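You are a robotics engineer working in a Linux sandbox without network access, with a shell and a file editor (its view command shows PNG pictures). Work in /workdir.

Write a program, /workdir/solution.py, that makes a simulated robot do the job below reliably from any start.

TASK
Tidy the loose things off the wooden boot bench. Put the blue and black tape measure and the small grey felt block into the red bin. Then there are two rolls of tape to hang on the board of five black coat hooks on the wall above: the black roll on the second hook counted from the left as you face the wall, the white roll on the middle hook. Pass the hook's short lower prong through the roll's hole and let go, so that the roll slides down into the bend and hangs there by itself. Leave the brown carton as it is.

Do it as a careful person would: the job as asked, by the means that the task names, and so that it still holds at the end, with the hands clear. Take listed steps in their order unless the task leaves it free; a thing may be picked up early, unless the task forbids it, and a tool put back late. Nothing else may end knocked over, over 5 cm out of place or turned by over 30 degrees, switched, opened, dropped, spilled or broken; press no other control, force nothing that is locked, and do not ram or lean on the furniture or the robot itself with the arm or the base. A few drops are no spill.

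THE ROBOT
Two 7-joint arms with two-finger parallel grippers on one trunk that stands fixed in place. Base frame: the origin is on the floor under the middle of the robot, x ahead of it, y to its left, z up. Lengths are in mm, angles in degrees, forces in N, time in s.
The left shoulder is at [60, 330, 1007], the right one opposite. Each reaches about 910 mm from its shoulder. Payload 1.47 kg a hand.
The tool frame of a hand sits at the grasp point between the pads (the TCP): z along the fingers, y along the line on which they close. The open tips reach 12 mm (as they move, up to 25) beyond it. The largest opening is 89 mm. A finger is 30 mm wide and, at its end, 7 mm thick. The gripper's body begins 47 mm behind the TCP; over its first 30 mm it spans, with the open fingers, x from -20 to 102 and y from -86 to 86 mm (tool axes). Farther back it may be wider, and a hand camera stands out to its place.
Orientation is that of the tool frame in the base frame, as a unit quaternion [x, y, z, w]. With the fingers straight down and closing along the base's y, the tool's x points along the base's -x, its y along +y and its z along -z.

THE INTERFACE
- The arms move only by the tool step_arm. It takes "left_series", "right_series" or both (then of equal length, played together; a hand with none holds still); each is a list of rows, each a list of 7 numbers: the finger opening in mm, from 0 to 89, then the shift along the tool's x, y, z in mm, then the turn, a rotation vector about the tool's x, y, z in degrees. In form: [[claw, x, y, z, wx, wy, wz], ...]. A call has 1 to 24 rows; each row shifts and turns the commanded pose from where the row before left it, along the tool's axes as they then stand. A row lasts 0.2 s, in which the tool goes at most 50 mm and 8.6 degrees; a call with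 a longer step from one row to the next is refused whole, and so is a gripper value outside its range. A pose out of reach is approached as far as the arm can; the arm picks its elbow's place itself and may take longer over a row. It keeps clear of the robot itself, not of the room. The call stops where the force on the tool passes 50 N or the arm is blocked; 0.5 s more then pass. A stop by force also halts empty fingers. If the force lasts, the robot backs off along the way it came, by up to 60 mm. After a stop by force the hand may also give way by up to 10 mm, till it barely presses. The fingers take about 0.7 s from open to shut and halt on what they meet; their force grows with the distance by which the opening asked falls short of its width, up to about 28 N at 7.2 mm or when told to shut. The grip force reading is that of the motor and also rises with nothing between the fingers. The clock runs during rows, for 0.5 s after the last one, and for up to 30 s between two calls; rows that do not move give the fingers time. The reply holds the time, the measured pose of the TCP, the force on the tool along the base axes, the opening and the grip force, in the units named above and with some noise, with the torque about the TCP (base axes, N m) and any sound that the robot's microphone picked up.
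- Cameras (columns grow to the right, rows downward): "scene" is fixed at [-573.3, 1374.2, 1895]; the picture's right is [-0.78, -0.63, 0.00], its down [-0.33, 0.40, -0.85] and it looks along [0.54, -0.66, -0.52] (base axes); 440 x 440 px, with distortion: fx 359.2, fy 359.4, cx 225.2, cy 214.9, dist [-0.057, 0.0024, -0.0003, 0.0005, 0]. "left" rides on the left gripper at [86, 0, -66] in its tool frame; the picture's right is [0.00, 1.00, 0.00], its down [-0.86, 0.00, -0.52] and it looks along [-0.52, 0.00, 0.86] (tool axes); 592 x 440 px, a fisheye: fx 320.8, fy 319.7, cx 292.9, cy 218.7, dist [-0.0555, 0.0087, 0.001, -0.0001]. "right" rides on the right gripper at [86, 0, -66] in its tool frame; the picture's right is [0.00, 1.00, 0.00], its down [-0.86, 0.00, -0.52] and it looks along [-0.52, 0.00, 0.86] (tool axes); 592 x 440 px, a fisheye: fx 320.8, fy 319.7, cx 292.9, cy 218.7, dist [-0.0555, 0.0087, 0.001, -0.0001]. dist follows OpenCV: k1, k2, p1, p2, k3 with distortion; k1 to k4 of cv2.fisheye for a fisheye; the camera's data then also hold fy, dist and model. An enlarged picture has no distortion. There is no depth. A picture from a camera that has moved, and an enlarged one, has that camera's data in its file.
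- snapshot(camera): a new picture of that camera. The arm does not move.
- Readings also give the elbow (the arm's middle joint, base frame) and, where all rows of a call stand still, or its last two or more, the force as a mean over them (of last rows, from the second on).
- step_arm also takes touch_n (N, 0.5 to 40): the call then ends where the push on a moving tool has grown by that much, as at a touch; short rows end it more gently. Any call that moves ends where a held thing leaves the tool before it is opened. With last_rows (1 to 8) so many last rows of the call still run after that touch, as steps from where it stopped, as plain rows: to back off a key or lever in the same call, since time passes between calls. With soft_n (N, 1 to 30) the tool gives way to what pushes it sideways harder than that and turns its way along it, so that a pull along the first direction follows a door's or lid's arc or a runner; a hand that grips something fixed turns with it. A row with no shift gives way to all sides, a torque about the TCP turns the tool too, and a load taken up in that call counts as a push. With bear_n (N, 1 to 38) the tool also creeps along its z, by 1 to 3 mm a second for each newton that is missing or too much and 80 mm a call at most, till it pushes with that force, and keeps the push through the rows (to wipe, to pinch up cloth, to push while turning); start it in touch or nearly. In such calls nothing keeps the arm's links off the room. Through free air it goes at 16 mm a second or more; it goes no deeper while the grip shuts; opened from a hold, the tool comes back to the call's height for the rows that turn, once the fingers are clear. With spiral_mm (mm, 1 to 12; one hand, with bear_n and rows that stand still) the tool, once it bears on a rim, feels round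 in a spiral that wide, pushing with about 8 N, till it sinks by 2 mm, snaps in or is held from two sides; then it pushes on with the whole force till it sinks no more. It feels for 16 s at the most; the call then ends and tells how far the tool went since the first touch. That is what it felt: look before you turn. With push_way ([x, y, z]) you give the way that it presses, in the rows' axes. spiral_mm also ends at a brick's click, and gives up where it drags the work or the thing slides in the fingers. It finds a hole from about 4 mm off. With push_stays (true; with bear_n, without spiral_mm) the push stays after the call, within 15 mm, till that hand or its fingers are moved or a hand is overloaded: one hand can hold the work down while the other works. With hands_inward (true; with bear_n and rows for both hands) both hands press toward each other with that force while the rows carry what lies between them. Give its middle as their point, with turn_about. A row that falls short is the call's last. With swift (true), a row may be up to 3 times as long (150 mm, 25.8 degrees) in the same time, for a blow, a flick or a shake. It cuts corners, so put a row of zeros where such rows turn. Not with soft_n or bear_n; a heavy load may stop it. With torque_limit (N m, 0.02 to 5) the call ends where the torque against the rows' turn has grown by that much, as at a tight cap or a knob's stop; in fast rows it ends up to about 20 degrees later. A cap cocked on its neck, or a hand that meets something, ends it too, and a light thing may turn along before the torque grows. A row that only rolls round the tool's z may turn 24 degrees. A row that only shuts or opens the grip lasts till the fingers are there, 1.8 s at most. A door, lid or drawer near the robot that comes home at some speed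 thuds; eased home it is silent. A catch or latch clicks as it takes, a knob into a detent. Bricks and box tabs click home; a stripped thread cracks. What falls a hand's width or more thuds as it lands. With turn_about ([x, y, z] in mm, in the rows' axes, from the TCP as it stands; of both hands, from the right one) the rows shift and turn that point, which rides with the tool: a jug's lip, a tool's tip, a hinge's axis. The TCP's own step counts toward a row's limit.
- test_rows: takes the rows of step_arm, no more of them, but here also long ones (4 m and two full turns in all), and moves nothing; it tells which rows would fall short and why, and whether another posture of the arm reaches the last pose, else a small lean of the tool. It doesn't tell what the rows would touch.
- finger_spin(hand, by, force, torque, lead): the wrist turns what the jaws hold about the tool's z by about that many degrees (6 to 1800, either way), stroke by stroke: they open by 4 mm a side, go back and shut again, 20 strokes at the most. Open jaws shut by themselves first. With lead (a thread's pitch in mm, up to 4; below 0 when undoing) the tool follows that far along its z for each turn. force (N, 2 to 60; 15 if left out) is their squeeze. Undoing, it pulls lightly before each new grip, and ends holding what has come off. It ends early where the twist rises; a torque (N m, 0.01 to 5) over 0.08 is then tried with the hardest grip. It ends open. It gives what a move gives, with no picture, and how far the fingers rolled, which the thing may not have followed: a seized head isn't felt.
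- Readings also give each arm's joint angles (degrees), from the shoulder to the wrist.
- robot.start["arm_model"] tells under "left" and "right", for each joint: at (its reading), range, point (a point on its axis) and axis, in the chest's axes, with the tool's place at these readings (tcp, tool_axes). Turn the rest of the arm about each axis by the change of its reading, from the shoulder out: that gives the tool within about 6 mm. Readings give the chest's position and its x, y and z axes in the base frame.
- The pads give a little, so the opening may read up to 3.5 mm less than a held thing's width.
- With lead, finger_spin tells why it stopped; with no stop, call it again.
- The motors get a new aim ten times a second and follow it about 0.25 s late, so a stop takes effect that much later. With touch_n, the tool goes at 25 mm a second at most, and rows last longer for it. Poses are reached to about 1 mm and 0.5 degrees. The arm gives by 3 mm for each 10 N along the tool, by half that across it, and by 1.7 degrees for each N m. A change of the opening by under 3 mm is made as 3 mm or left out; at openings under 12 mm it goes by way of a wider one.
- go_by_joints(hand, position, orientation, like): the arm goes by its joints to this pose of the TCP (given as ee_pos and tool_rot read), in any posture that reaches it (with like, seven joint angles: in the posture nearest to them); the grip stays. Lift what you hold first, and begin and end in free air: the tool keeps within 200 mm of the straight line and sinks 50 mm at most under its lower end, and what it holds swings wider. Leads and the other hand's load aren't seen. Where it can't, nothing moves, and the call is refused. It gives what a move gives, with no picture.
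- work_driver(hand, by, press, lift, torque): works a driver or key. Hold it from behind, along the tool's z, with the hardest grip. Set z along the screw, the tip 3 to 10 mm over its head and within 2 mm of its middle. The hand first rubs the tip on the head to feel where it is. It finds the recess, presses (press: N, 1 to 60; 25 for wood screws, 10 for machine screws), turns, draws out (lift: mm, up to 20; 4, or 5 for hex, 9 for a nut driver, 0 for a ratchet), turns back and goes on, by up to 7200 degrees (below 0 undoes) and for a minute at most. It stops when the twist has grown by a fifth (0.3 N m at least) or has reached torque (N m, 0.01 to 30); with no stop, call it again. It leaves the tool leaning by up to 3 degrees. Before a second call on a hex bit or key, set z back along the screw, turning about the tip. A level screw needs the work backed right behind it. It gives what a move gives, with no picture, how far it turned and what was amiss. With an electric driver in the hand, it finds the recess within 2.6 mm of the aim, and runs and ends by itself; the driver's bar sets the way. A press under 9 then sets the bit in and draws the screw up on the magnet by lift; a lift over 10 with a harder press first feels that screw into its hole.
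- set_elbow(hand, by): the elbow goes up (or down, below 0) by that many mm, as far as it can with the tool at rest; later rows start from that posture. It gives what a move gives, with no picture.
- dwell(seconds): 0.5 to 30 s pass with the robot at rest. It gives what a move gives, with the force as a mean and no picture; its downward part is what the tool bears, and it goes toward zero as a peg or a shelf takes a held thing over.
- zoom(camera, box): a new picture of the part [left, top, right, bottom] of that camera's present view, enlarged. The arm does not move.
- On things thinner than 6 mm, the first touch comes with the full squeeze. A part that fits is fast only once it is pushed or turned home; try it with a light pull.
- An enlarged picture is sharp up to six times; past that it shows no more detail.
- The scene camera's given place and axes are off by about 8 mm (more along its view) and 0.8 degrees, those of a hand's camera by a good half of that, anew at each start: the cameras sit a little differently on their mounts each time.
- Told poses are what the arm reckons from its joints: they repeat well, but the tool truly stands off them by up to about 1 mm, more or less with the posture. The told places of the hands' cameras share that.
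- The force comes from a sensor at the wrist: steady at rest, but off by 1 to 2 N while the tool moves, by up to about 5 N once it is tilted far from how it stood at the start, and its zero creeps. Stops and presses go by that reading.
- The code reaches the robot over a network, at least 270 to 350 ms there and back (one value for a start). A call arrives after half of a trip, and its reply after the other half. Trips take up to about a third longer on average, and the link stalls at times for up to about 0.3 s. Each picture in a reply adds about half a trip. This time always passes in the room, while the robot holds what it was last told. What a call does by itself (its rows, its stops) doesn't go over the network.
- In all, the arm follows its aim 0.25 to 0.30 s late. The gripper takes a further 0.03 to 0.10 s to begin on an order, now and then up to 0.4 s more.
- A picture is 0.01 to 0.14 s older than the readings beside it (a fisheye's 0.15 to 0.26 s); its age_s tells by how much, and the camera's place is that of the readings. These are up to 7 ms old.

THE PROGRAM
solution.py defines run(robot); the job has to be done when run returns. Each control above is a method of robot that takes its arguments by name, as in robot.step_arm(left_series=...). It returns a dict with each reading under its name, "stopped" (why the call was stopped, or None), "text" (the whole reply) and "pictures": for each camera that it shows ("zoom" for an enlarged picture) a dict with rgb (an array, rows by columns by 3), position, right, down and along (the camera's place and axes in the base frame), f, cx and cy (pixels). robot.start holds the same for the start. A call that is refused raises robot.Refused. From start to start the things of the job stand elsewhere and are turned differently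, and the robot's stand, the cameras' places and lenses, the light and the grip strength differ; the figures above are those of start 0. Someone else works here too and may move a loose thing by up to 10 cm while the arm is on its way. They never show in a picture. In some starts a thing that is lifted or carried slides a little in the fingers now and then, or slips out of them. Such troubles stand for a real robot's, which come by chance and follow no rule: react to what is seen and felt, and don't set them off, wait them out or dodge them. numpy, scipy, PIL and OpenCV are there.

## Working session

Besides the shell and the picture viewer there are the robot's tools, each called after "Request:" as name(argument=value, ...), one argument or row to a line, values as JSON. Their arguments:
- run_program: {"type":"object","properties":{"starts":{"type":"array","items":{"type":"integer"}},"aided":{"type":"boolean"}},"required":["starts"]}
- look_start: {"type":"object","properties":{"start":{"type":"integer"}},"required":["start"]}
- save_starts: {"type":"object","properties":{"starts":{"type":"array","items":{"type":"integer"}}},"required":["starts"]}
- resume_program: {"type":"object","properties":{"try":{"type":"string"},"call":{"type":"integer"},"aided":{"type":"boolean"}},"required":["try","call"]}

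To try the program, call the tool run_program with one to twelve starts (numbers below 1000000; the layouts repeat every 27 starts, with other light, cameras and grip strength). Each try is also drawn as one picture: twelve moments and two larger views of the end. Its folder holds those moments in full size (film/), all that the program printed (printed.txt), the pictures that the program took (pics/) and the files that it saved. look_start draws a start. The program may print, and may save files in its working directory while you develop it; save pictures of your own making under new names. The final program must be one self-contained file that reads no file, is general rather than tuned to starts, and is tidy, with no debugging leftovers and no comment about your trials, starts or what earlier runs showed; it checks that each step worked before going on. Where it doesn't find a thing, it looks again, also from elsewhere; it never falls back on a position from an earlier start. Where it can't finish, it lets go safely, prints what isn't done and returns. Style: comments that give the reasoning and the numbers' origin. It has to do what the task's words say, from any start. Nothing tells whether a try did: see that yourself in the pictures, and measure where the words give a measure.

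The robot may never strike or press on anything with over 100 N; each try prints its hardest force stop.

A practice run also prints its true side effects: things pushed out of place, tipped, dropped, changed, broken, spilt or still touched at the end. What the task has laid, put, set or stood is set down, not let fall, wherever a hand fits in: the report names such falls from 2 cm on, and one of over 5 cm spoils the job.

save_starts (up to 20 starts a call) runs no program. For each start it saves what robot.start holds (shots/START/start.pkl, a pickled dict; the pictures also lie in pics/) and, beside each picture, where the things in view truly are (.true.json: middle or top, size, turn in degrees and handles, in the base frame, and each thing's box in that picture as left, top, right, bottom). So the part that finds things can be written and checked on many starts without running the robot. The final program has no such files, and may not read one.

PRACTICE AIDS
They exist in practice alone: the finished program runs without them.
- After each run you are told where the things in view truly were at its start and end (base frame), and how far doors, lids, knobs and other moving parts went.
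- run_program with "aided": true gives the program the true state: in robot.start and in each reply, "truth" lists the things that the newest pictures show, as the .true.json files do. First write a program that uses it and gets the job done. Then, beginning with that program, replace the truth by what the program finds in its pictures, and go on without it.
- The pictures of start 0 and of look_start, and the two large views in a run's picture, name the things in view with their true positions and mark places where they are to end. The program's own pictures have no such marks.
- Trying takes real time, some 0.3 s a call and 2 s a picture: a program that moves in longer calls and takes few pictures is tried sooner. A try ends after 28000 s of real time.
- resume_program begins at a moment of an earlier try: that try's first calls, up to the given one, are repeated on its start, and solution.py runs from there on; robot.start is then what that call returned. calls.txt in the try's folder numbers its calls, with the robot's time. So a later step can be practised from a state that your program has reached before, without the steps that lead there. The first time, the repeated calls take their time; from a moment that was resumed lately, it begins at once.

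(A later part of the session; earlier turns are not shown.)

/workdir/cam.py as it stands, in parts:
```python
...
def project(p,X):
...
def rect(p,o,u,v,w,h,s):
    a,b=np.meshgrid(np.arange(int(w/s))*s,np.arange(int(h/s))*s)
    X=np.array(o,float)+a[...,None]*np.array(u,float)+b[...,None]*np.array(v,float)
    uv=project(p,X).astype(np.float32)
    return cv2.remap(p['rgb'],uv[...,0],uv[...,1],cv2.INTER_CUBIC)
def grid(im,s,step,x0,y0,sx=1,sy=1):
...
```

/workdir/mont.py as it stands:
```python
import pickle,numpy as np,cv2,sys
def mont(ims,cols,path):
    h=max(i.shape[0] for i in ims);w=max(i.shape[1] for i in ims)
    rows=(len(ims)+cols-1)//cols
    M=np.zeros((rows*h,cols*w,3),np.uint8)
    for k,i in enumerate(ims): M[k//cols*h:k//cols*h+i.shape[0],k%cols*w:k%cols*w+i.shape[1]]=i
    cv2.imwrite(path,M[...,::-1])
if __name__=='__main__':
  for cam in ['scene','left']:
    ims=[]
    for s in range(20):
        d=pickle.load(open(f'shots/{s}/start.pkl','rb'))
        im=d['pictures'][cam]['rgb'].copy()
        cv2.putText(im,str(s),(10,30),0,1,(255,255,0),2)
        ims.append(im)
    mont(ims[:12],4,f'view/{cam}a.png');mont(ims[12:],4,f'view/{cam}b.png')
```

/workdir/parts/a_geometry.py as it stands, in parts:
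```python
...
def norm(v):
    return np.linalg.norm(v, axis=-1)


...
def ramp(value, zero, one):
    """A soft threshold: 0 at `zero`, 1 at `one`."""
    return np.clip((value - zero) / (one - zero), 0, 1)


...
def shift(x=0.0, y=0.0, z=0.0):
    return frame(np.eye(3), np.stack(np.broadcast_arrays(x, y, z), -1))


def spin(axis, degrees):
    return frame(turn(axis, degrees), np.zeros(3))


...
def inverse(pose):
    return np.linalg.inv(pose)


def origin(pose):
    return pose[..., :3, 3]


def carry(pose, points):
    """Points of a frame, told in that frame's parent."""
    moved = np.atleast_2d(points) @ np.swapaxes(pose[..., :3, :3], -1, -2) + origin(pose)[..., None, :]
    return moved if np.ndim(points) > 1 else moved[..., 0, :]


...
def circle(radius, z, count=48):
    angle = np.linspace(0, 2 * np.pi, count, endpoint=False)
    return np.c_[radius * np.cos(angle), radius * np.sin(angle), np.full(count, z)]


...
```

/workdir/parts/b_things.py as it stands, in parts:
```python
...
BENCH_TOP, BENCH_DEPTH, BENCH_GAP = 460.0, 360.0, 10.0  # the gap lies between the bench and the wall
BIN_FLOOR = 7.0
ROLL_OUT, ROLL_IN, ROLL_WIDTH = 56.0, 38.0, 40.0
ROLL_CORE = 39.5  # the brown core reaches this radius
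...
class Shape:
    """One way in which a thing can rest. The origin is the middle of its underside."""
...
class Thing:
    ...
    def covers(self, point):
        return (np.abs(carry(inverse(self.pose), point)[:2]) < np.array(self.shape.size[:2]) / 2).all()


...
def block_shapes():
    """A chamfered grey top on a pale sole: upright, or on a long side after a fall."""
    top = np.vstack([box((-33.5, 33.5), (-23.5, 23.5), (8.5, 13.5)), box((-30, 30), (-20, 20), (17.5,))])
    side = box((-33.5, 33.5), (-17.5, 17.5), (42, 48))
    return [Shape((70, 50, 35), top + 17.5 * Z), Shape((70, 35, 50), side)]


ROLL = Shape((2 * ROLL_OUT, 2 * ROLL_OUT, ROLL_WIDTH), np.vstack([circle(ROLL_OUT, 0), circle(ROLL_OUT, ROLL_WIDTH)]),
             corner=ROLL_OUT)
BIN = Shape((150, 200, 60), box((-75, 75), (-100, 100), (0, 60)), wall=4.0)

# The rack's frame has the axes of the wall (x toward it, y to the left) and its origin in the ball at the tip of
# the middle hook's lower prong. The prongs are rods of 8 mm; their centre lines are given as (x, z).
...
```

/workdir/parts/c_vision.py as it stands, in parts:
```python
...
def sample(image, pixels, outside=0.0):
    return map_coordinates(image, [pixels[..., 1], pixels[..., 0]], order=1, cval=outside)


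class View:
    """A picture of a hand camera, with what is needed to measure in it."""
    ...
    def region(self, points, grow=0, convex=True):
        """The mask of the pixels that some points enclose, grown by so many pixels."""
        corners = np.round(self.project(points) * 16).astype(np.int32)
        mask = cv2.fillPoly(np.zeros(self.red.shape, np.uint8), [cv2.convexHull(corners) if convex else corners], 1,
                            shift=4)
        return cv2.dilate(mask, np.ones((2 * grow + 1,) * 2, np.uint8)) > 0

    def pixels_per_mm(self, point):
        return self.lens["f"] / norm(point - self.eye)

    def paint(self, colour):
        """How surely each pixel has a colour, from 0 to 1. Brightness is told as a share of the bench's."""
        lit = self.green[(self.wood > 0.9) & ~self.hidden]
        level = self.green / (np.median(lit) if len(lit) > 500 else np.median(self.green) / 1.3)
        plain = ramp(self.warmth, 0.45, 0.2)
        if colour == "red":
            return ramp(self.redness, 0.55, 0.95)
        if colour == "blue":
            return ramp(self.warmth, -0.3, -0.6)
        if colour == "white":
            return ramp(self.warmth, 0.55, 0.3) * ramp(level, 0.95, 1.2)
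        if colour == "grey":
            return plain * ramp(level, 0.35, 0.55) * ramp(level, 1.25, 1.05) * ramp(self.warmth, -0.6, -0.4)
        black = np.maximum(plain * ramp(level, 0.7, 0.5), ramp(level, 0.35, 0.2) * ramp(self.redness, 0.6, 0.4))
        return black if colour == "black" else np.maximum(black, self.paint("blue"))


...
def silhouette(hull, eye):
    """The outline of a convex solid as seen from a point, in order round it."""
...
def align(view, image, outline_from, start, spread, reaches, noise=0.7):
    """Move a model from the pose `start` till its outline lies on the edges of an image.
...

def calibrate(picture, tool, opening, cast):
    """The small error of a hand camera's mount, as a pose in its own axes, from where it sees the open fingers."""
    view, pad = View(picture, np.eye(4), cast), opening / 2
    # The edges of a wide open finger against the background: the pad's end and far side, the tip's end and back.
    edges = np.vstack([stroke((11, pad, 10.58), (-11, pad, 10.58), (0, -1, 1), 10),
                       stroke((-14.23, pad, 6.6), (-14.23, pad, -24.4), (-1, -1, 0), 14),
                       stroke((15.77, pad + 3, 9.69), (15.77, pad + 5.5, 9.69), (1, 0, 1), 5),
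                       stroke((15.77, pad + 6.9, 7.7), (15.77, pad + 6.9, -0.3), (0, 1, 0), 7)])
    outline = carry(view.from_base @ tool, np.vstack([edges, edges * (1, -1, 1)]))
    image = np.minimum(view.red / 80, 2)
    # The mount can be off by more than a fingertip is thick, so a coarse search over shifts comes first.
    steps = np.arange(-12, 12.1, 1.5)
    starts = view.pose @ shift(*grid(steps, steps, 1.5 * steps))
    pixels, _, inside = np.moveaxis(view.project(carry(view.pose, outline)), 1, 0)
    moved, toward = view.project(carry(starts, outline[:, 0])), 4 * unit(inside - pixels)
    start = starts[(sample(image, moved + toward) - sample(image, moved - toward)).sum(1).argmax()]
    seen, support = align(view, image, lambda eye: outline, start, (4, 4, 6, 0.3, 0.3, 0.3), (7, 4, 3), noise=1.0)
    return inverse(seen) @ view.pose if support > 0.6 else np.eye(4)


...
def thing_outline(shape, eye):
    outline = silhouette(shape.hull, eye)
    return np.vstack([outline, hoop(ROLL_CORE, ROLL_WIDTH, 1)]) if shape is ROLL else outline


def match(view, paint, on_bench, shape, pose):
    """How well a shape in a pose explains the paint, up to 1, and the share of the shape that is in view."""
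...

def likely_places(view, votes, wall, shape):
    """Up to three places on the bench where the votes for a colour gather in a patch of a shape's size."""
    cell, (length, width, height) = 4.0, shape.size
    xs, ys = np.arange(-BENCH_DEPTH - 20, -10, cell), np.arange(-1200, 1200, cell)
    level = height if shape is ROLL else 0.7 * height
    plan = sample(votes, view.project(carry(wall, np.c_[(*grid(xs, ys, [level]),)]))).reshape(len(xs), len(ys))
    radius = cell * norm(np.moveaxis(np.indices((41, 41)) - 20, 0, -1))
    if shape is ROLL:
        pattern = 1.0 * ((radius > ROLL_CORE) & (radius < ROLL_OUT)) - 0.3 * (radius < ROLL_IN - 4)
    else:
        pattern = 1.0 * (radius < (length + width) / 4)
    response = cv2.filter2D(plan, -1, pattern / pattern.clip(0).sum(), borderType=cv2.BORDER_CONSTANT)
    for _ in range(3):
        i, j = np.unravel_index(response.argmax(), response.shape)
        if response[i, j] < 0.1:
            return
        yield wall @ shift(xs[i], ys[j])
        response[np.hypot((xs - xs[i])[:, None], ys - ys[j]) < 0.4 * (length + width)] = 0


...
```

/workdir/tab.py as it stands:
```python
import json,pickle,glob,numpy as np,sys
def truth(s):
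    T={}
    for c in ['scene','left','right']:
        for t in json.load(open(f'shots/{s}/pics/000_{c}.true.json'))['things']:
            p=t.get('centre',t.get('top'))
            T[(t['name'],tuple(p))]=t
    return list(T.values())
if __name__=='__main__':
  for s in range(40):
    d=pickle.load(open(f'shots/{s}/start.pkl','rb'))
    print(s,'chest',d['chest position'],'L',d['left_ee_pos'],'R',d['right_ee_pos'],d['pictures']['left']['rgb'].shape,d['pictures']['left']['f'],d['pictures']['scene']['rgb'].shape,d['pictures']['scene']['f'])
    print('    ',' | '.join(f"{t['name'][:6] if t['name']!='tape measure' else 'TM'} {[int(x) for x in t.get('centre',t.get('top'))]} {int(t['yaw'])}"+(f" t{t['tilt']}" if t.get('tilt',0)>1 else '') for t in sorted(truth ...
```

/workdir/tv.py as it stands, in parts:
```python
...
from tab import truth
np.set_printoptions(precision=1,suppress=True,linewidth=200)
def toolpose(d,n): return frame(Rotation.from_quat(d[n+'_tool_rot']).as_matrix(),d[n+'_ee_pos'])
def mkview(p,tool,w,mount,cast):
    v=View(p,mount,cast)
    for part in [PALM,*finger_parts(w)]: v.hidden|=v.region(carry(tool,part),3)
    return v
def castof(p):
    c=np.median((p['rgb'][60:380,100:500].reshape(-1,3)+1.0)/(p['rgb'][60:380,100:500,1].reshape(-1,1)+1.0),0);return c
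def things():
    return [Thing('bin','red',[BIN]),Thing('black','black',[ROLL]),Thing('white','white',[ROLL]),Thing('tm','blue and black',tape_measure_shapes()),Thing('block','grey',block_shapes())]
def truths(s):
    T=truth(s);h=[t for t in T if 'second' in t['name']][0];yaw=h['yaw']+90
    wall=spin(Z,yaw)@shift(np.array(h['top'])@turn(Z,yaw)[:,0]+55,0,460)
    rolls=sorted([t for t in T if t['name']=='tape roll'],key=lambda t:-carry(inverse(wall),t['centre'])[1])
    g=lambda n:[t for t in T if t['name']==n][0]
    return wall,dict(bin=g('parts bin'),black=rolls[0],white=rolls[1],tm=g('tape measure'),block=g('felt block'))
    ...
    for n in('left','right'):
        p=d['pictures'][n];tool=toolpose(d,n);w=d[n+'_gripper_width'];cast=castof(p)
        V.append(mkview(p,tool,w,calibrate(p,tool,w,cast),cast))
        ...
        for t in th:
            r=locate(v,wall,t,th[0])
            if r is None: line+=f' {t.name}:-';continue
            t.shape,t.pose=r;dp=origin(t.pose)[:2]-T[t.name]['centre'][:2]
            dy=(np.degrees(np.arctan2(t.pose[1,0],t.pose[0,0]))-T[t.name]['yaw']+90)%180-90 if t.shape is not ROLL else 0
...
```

View /workdir/view/a.png

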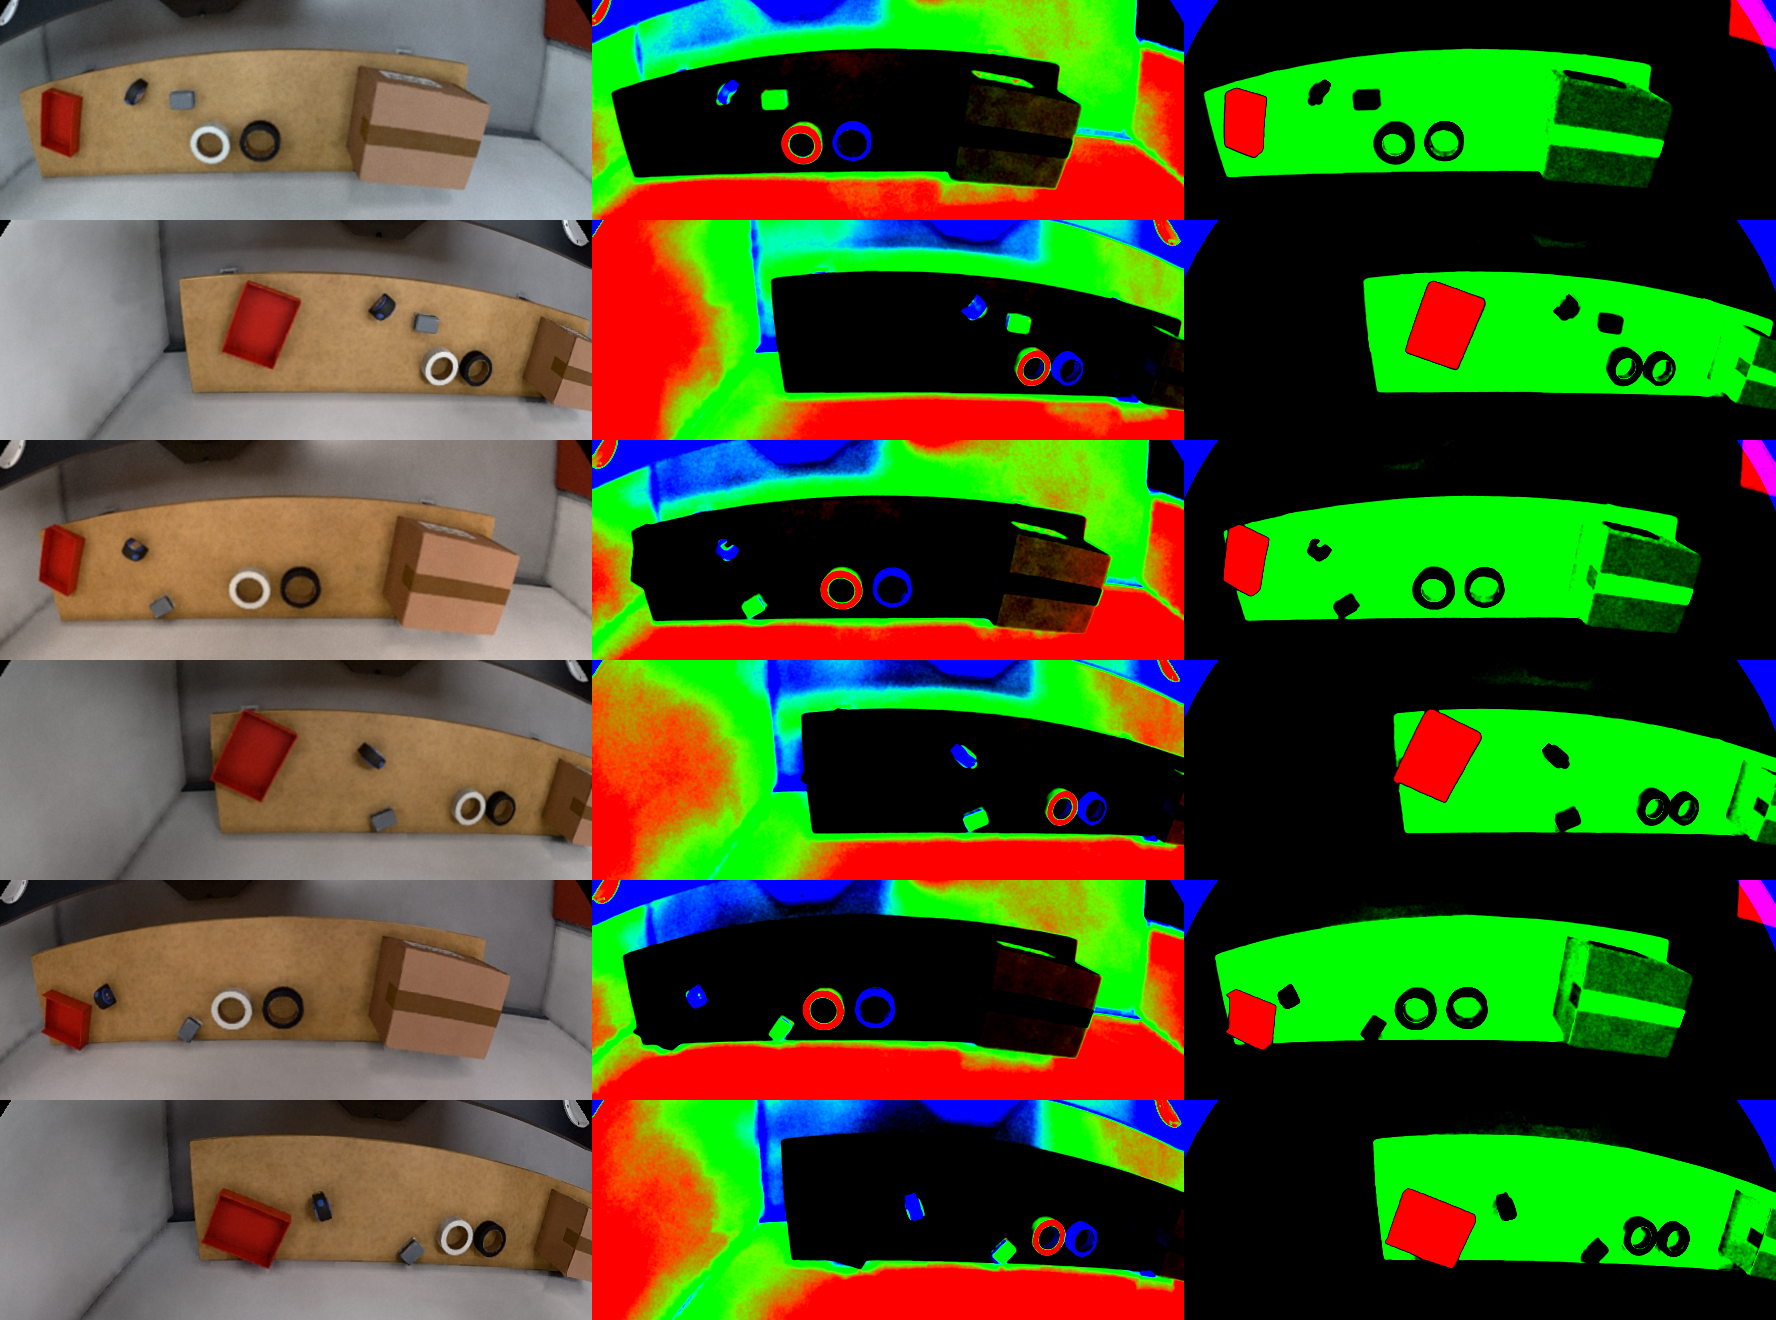

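```bash
cd /workdir && cat > t.py <<'E'
from tv import *
from mont import mont
import cam
ims=[]
for s in(1,11,16):
    d=pickle.load(open(f'shots/{s}/start.pkl','rb'));tw,T=truths(s)
    for n in('left','right'):
        p=d['pictures'][n]
        y0=T['black']['centre'][1];x0=tw[0,3]
        im=cam.rect(p,(x0-400,y0+150,690),(0,1,0),(1,0,0),550,420,1);ims.append(cam.grid(im,1,50,150,-400))
        v=View(p,np.eye(4),castof(p));uv=v.project(np.array([[x0-100,y0+400,690],[x0-250,y0+400,690]]));print(sample(v.warmth,uv).round(2),sample(v.redness,uv).round(2),sample(v.green,uv)/np.median(v.green[v.wood>.9]))
mont(ims,2,'view/a.png')
E
sed -i 's/precision=1/precision=2/' tv.py; python t.py
```

```text
[0.23 0.43] [0.14 0.24] [1.06 1.03]
[0.41 0.  ] [0.23 0.  ] [1.02 0.  ]
[0.07 0.38] [0.04 0.2 ] [1.34 1.25]
[0.18 0.  ] [0.11 0.  ] [1.31 0.  ]
[0.42 0.4 ] [0.23 0.22] [1.17 1.22]
[0. 0.] [0. 0.] [0. 0.]
```

View /workdir/view/a.png

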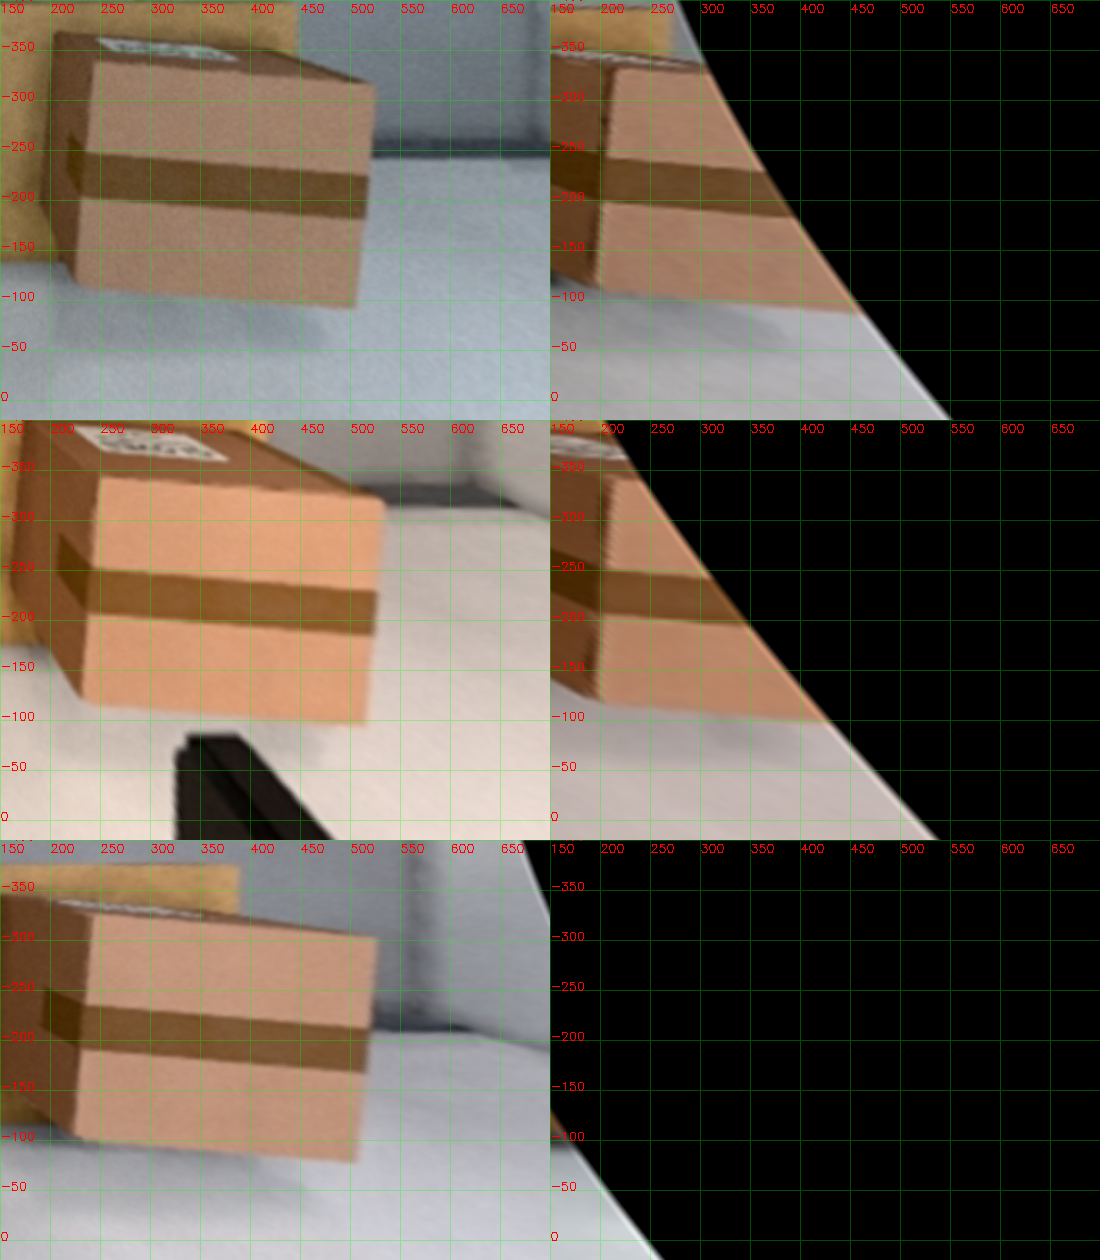

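```bash
cd /workdir && python - <<'E'
import re
s=open('parts/c_vision.py').read()
i=s.index('def likely_places')
s=s[:i]+'''def bench_region(view, wall):
    """The mask of the bench's top, as far along the wall as the view shows wood."""
    xs, ys = np.linspace(-BENCH_GAP - BENCH_DEPTH, -BENCH_GAP, 37), np.arange(-1500, 1500, 10.0)
    wood = sample(view.wood, view.project(carry(wall, np.c_[(*grid(xs, ys, [0]),)]))).reshape(len(xs), len(ys))
    ys = ys[(wood > 0.5).sum(0) > 4]
    if not len(ys):
        return np.zeros(view.hidden.shape, bool)
    corners = [(xs[0], ys[0], 0), (xs[0], ys[-1], 0), (xs[-1], ys[-1], 0), (xs[-1], ys[0], 0), (xs[0], ys[0], 0)]
    return view.region(carry(wall, np.vstack([np.linspace(a, b, 60) for a, b in itertools.pairwise(corners)])),
                       convex=False)


def likely_places(view, votes, wall, shape):
    """Up to three places on the bench where the votes for a colour gather in a patch of a shape's size."""
    cell, (length, width, height) = 4.0, shape.size
    xs, ys = np.arange(-BENCH_DEPTH - 20, -10, cell), np.arange(-1300, 1300, cell)
    level = height if shape is ROLL else (height + shape.hull[:, 2].mean()) / 2
    plan = sample(votes, view.project(carry(wall, np.c_[(*grid(xs, ys, [level]),)]))).reshape(len(xs), len(ys))
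    radius = cell * norm(np.moveaxis(np.indices((67, 67)) - 33, 0, -1))
    if shape is ROLL:
        pattern = 1.0 * ((radius > ROLL_CORE) & (radius < ROLL_OUT)) - 0.3 * (radius < ROLL_IN - 4)
    else:
        pattern = 1.0 * (radius < (length + width) / 4)
    response = cv2.filter2D(plan, -1, pattern / pattern.clip(0).sum(), borderType=cv2.BORDER_CONSTANT)
    for _ in range(3):
        i, j = np.unravel_index(response.argmax(), response.shape)
        if response[i, j] < 0.1:
            return
        yield wall @ shift(xs[i], ys[j])
        response[np.hypot((xs - xs[i])[:, None], ys - ys[j]) < 0.4 * (length + width)] = 0


def locate(view, wall, on_bench, thing, tray):
    """The shape and pose of a thing that rests on the bench or in the bin, or None if the view doesn't show it."""
    paint = view.paint(thing.colour).astype(np.float32)
    # The wall and the floor are white, grey or black too, so these colours count only in front of the bench.
    votes = np.where(on_bench | (thing.colour in ("red", "brown")), 1.3 * paint - 0.3, 0.3 * (paint - 1)) * ~view.hidden
    guesses = [] if thing.pose is None else [(thing.shape, thing.pose, 0.03)]
    for shape in thing.shapes:
        yaws = [0] if shape is ROLL else range(0, 180, 30)
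        doubt = 0.0 if shape is thing.shapes[0] else -0.1  # a thing is taken as fallen only if that fits clearly
        guesses += [(shape, place @ spin(Z, yaw), doubt)
                    for place in likely_places(view, votes, wall, shape) for yaw in yaws]
    best, found = 0.5, None
    for shape, pose, bonus in guesses:
        in_tray = thing is not tray and tray.pose is not None and tray.covers(origin(pose))
        pose = shift(z=BENCH_TOP + BIN_FLOOR * in_tray - origin(pose)[2]) @ pose
        reach = np.clip(0.25 * shape.size[0] * view.pixels_per_mm(origin(pose)), 4, 40)
        pose, _ = align(view, paint, lambda eye: thing_outline(shape, eye), pose,
                        (20, 20, 0, 0, 0, 0 if shape is ROLL else 20), (reach, 0.6 * reach + 1, 0.3 * reach + 2, 3))
        score, in_view = match(view, paint, on_bench, shape, pose)
        score += bonus + 0.1 * (in_view - 1)
        if score <= best or in_view < (0.25 if bonus > 0 else 0.5):
            continue
        if thing.colour != "blue and black" or view.paint("blue")[view.region(carry(pose, shape.hull))].sum() > 1:
            best, found = score, (shape, pose)
    return found
'''
s=s.replace('''        if colour == "white":''','''        if colour == "brown":
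            return ramp(self.warmth, 0.58, 0.48) * ramp(self.redness, 0.08, 0.16) * ramp(level, 0.7, 0.85)
        if colour == "white":''').replace("ramp(self.warmth, -0.3, -0.6)","ramp(self.warmth, -0.25, -0.5)")
open('parts/c_vision.py','w').write(s)
s=open('parts/b_things.py').read()
s=s.replace("(0, 60)), wall=4.0)\n","(0, 60)), wall=4.0)\nCARTON = Shape((290, 230, 200), box((-145, 145), (-115, 115), (200,)))  # its sides look like the bench\n")
open('parts/b_things.py','w').write(s)
s=open('tv.py').read()
s=s.replace("Thing('block','grey',block_shapes())]","Thing('block','grey',block_shapes()),Thing('carton','brown',[CARTON])]")
s=s.replace("r=locate(v,wall,t,th[0])","r=locate(v,wall,bench_region(v,wall),t,th[0])").replace("            t.shape,t.pose=r;dp","            if t.name=='carton': line+=f\" carton:{(carry(inverse(tw),origin(r[1]))-carry(inverse(tw),T['black']['centre']))[:2].round()}\";continue\n            t.shape,t.pose=r;dp")
open('tv.py','w').write(s)
E
python tv.py 0 40
```

```text
0 wall 0.6 -0.16 | bin:10/0 black:8 white:9 tm:8/-0 block:10/-0 carton:- | bin:3/-1 black:- white:5 tm:- block:4/3 carton:- | 1.2
1 wall -1.9 0.06 | bin:12/-0 black:12 white:10 tm:11/-5 block:15/3 carton:[-91. 394.] | bin:6/0 black:9 white:8 tm:6/-0 block:10/-6 carton:[-117.  371.] | 1.3
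2 wall 5.7 0.07 | bin:3/-1 black:4 white:1 tm:2/-7 block:3/-6 carton:[-87. 396.] | bin:2/-0 black:2 white:3 tm:2/3 block:4/1 carton:- | 1.1
3 wall 12.5 -0.00 | bin:7/-1 black:5 white:7 tm:6/5 block:5/2 carton:[-81. 396.] | bin:6/-1 black:8 white:5 tm:3/-0 block:7/1 carton:- | 1.3
4 wall -1.6 -0.13 | bin:7/-1 black:8 white:6 tm:5/2 block:10/2 carton:[-89. 396.] | bin:6/0 black:9 white:6 tm:4/1 block:7/0 carton:- | 1.2
5 wall 3.8 -0.00 | bin:8/1 black:5 white:5 tm:9/-1 block:7/0 carton:[-87. 401.] | bin:5/-0 black:7 white:3 tm:3/0 block:14/-3 carton:[-111.  365.] | 1.3
6 wall 6.9 -0.12 | bin:2/-0 black:1 white:2 tm:1/3 block:2/-2 carton:[-84. 397.] | bin:11/-0 black:13 white:9 tm:8/-2 block:10/-4 carton:- | 1.3
7 wall 1.8 -0.17 | bin:8/1 black:8 white:7 tm:8/3 block:8/-8 carton:[-87. 392.] | bin:6/0 black:11 white:5 tm:6/7 block:4/-0 carton:- | 1.3
8 wall 3.0 -0.19 | bin:7/0 black:5 white:4 tm:5/-1 block:7/-14 carton:[-85. 394.] | bin:9/0 black:14 white:11 tm:8/-5 block:15/-9 carton:- | 1.4
9 wall 10.1 -0.25 | bin:2/0 black:3 white:6 tm:3/4 block:9/-1 carton:[-79. 398.] | bin:4/-0 black:7 white:5 tm:3/4 block:3/2 carton:- | 1.3
10 wall -3.2 -0.11 | bin:10/1 black:12 white:9 tm:10/-3 block:9/-2 carton:[-91. 391.] | bin:9/0 black:8 white:6 tm:6/4 block:5/2 carton:- | 1.3
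11 wall 1.2 0.08 | bin:3/1 black:6 white:1 tm:5/-14 block:6/9 carton:[-89. 397.] | bin:2/-0 black:3 white:3 tm:3/0 block:2/-1 carton:[-112.  372.] | 1.3
12 wall 4.3 0.02 | bin:3/1 black:5 white:6 tm:6/-2 block:7/-3 carton:- | bin:2/-0 black:- white:5 tm:- block:6/1 carton:- | 1.2
13 wall 3.9 0.22 | bin:3/2 black:6 white:2 tm:4/-14 block:- carton:[-90. 395.] | bin:5/0 black:6 white:5 tm:1/2 block:6/1 carton:- | 1.1
14 wall -2.0 -0.36 | bin:22/1 black:18 white:16 tm:18/7 block:14/-3 carton:[-85. 382.] | bin:7/-0 black:5 white:5 tm:5/-1 block:588/67 carton:- | 1.2
15 wall 3.2 -0.02 | bin:5/-0 black:4 white:3 tm:3/3 block:6/0 carton:- | bin:2/-1 black:- white:4 tm:- block:6/-4 carton:- | 1.2
16 wall 0.5 0.08 | bin:4/1 black:6 white:5 tm:3/4 block:11/-0 carton:[-92. 397.] | bin:8/-1 black:11 white:5 tm:5/-4 block:5/-3 carton:- | 1.2
17 wall 3.8 -0.04 | bin:8/2 black:7 white:4 tm:11/-14 block:10/-3 carton:[-85. 397.] | bin:3/0 black:7 white:2 tm:2/-0 block:4/-1 carton:[-85. 394.] | 1.1
18 wall 7.7 0.13 | bin:4/1 black:1 white:4 tm:5/-7 block:1/3 carton:[-82. 398.] | bin:2/-0 black:2 white:4 tm:0/-2 block:2/-1 carton:- | 1.2
19 wall 1.2 -0.04 | bin:13/-1 black:10 white:9 tm:8/0 block:10/9 carton:[-88. 390.] | bin:2/-0 black:1 white:3 tm:3/-2 block:1/-3 carton:- | 1.2
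20 wall 6.7 0.04 | bin:9/-1 black:9 white:7 tm:8/-7 block:8/-2 carton:[-87. 395.] | bin:6/1 black:8 white:4 tm:3/2 block:4/-1 carton:[-111.  363.] | 1.1
21 wall 15.6 -0.11 | bin:1/0 black:4 white:1 tm:4/-11 block:1/-1 carton:[-87. 396.] | bin:8/-0 black:10 white:8 tm:8/2 block:8/1 carton:- | 1.2
22 wall 8.2 -0.10 | bin:- black:6 white:3 tm:- block:27/-18 carton:[-89. 404.] | bin:5/-1 black:8 white:5 tm:4/4 block:8/-1 carton:[-97. 359.] | 1.4
23 wall 4.4 -0.09 | bin:1/-0 black:3 white:1 tm:1/1 block:5/3 carton:[-87. 397.] | bin:6/-0 black:9 white:6 tm:5/-9 block:5/0 carton:- | 1.2
24 wall 9.1 0.15 | bin:5/1 black:2 white:3 tm:2/-1 block:- carton:[-85. 396.] | bin:5/-0 black:13 white:9 tm:7/-0 block:8/1 carton:- | 1.2
25 wall 0.1 -0.07 | bin:4/1 black:8 white:4 tm:10/-8 block:8/-1 carton:[-90. 398.] | bin:4/0 black:3 white:2 tm:5/2 block:2/-2 carton:- | 1.3
26 wall 4.9 0.25 | bin:3/-2 black:7 white:5 tm:4/2 block:8/-3 carton:[-89. 396.] | bin:3/0 black:3 white:5 tm:6/1 block:- carton:[-83. 403.] | 1.4
27 wall 8.1 -0.04 | bin:11/-0 black:3 white:6 tm:3/-3 block:4/-1 carton:- | bin:5/-1 black:- white:7 tm:- block:8/-1 carton:- | 1.1
28 wall 6.7 -0.23 | bin:3/-0 black:2 white:4 tm:6/-7 block:1/1 carton:[-83. 396.] | bin:6/-0 black:10 white:7 tm:6/-0 block:7/-2 carton:[-107.  360.] | 1.3
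29 wall 6.4 -0.31 | bin:1/-1 black:1 white:2 tm:1/-9 block:5/-3 carton:[-82. 398.] | bin:6/-0 black:8 white:9 tm:7/3 block:4/-0 carton:- | 1.2
30 wall 6.9 0.19 | bin:9/-1 black:6 white:5 tm:7/4 block:6/0 carton:[-87. 402.] | bin:4/-1 black:5 white:6 tm:7/-1 block:918/64 carton:- | 1.3
31 wall 2.3 0.07 | bin:4/-1 black:6 white:4 tm:1/-2 block:7/3 carton:[-90. 398.] | bin:2/1 black:7 white:8 tm:4/1 block:7/1 carton:- | 1.2
32 wall 9.8 -0.04 | bin:6/1 black:9 white:7 tm:4/0 block:8/1 carton:[-90. 399.] | bin:6/-0 black:6 white:4 tm:5/2 block:4/-0 carton:[-106.  366.] | 1.3
33 wall -6.3 -0.19 | bin:13/-0 black:14 white:11 tm:13/2 block:15/7 carton:[-91. 393.] | bin:3/0 black:6 white:8 tm:4/-1 block:653/-7 carton:- | 1.3
34 wall 8.4 -0.03 | bin:3/1 black:1 white:3 tm:5/1 block:7/-5 carton:[-84. 397.] | bin:5/-0 black:8 white:4 tm:6/-1 block:3/-0 carton:- | 1.2
35 wall 6.0 0.17 | bin:1/0 black:3 white:1 tm:3/-3 block:7/-5 carton:[-87. 398.] | bin:5/0 black:10 white:10 tm:7/-5 block:12/-6 carton:- | 1.3
36 wall 9.8 0.10 | bin:9/1 black:7 white:6 tm:5/5 block:12/-0 carton:[-87. 394.] | bin:5/0 black:5 white:2 tm:4/5 block:2/0 carton:- | 1.3
37 wall 4.3 -0.06 | bin:12/0 black:9 white:9 tm:10/0 block:11/-2 carton:[-85. 389.] | bin:1/0 black:1 white:2 tm:2/1 block:2/-1 carton:- | 1.1
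38 wall -3.8 0.27 | bin:5/2 black:10 white:7 tm:6/4 block:- carton:[-94. 393.] | bin:8/-0 black:12 white:10 tm:6/-1 block:8/0 carton:[-109.  355.] | 1.4
39 wall 1.7 -0.30 | bin:5/0 black:4 white:4 tm:5/-3 block:6/-2 carton:- | bin:4/0 black:- white:3 tm:- block:2/-0 carton:- | 1.2
wall [ 4.27 -0.03] [4.58 0.15]
bin 79 [-1.04 -2.12 -0.  ] [4.5  3.85 0.47]
black 75 [-3.31 -1.89  0.  ] [4.08 4.19 0.  ]
white 80 [-0.83 -1.18  0.  ] [4.37 3.84 0.  ]
tm 74 [-0.74 -1.03 -0.15] [4.26 3.89 3.42]
block 76 [-4.42 -0.29 -0.5 ] [5.29 4.16 2.48]
```

```bash
cd /workdir && cat > t.py <<'E'
from tv import *
import tv
src=open('parts/c_vision.py').read();i=src.index('def calibrate');j=src.index('# ----',i);src=src[i:j]
D=[]
for s in range(40):
    d=pickle.load(open(f'shots/{s}/start.pkl','rb'));tw,T=truths(s)
    for n in('left','right'):
        p=d['pictures'][n];tool=toolpose(d,n);w=d[n+'_gripper_width'];cast=castof(p);v=mkview(p,tool,w,np.eye(4),cast)
        th=things();obs=[]
        for t in (th[0],th[2]):
            r=locate(v,tw,bench_region(v,tw),t,th[0])
            if r:
                c=np.array(T[t.name]['centre']);c[2]=500;obs.append((c,v.project(origin(r[1])+[0,0,40])))
        D.append((p,tool,w,cast,obs))
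def ev(name,cal):
    E=[]
    for p,tool,w,cast,obs in D:
        v=View(p,cal(p,tool,w,cast),cast);E.append(np.mean([v.project(c)-uv for c,uv in obs],0)/320*57.3)
    E=np.array(E);print(name,'mean',E.mean(0),'sd',E.std(0),'max',np.abs(E-E.mean(0)).max(0))
ev('none',lambda *a:np.eye(4))
for im in ['np.minimum(view.red / 80, 2)','view.green / 80','(view.green / 120)**2.2','np.log(view.green+10)']:
  for noise in (0.5,1,2,4):
    exec(src.replace('noise=1.0',f'noise={noise}').replace('np.minimum(view.red / 80, 2)',im),tv.__dict__)
    ev(f'{im} {noise}',tv.calibrate)
E
python t.py
```

```text
none mean [0.11 0.07] sd [0.37 0.34] max [1.04 0.82]
np.minimum(view.red / 80, 2) 0.5 mean [0.07 0.06] sd [0.16 0.22] max [0.74 0.56]
np.minimum(view.red / 80, 2) 1 mean [0.1  0.06] sd [0.22 0.23] max [0.85 0.58]
np.minimum(view.red / 80, 2) 2 mean [0.12 0.07] sd [0.25 0.25] max [0.94 0.69]
np.minimum(view.red / 80, 2) 4 mean [0.12 0.07] sd [0.27 0.26] max [1.01 0.72]
view.green / 80 0.5 mean [ 0.06 -0.07] sd [0.16 0.19] max [0.72 0.42]
view.green / 80 1 mean [0.1  0.02] sd [0.22 0.22] max [0.84 0.63]
view.green / 80 2 mean [0.12 0.05] sd [0.25 0.25] max [0.93 0.7 ]
view.green / 80 4 mean [0.12 0.07] sd [0.27 0.26] max [1.01 0.72]
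(view.green / 120)**2.2 0.5 mean [ 0.07 -0.49] sd [0.18 0.2 ] max [0.73 0.62]
(view.green / 120)**2.2 1 mean [ 0.11 -0.11] sd [0.23 0.24] max [0.88 0.72]
(view.green / 120)**2.2 2 mean [0.12 0.02] sd [0.26 0.26] max [0.96 0.73]
(view.green / 120)**2.2 4 mean [0.12 0.06] sd [0.28 0.27] max [1.02 0.73]
np.log(view.green+10) 0.5 mean [0.07 0.5 ] sd [0.17 0.22] max [0.8  0.46]
np.log(view.green+10) 1 mean [0.11 0.21] sd [0.23 0.24] max [0.89 0.64]
np.log(view.green+10) 2 mean [0.12 0.11] sd [0.26 0.25] max [0.95 0.7 ]
np.log(view.green+10) 4 mean [0.12 0.09] sd [0.28 0.27] max [1.01 0.72]
```

```bash
cd /workdir && sed -i "s/^for im in .*/for im in ['np.minimum(view.red \/ 80, 2)','view.green \/ 80']:/; s/for noise in (0.5,1,2,4)/for noise in (0.1,0.2,0.3,0.4)/" t.py && python t.py && cat > t2.py <<'E'
from tv import *
from mont import mont
ims=[]
for s,n in[(14,'right'),(30,'right'),(33,'right'),(13,'left'),(24,'left'),(26,'right')]:
    d=pickle.load(open(f'shots/{s}/start.pkl','rb'));tw,T=truths(s)
    p=d['pictures'][n];tool=toolpose(d,n);w=d[n+'_gripper_width'];cast=castof(p);v=mkview(p,tool,w,calibrate(p,tool,w,cast),cast)
    th=things();ob=bench_region(v,tw)
    im=p['rgb'].copy()
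    for t in th[:5]:
        r=locate(v,tw,ob,t,th[0])
        if r:
            t.shape,t.pose=r
            for u in v.project(carry(t.pose,silhouette(t.shape.hull,carry(inverse(t.pose),v.eye))[:,0])).round().astype(int): cv2.circle(im,tuple(map(int,u)),0,(0,255,0))
            if t.shape is ROLL: v.hidden|=v.region(carry(t.pose,ROLL.hull))
    ims+=[im[30:250],np.dstack([(255*x).astype(np.uint8) for x in(ob*.3,v.paint('grey'),v.hidden)])[30:250]]
mont(ims,2,'view/a.png')
E
python t2.py
```

```text
none mean [0.11 0.07] sd [0.37 0.34] max [1.04 0.82]
np.minimum(view.red / 80, 2) 0.1 mean [0.03 0.07] sd [0.13 0.4 ] max [0.6  1.15]
np.minimum(view.red / 80, 2) 0.2 mean [0.03 0.07] sd [0.13 0.34] max [0.63 0.97]
np.minimum(view.red / 80, 2) 0.3 mean [0.05 0.06] sd [0.14 0.29] max [0.67 0.76]
np.minimum(view.red / 80, 2) 0.4 mean [0.06 0.06] sd [0.15 0.24] max [0.71 0.6 ]
view.green / 80 0.1 mean [ 0.01 -0.23] sd [0.13 0.28] max [0.57 0.66]
view.green / 80 0.2 mean [ 0.02 -0.19] sd [0.13 0.24] max [0.6  0.58]
view.green / 80 0.3 mean [ 0.04 -0.14] sd [0.14 0.21] max [0.64 0.49]
view.green / 80 0.4 mean [ 0.05 -0.1 ] sd [0.15 0.19] max [0.68 0.42]
```

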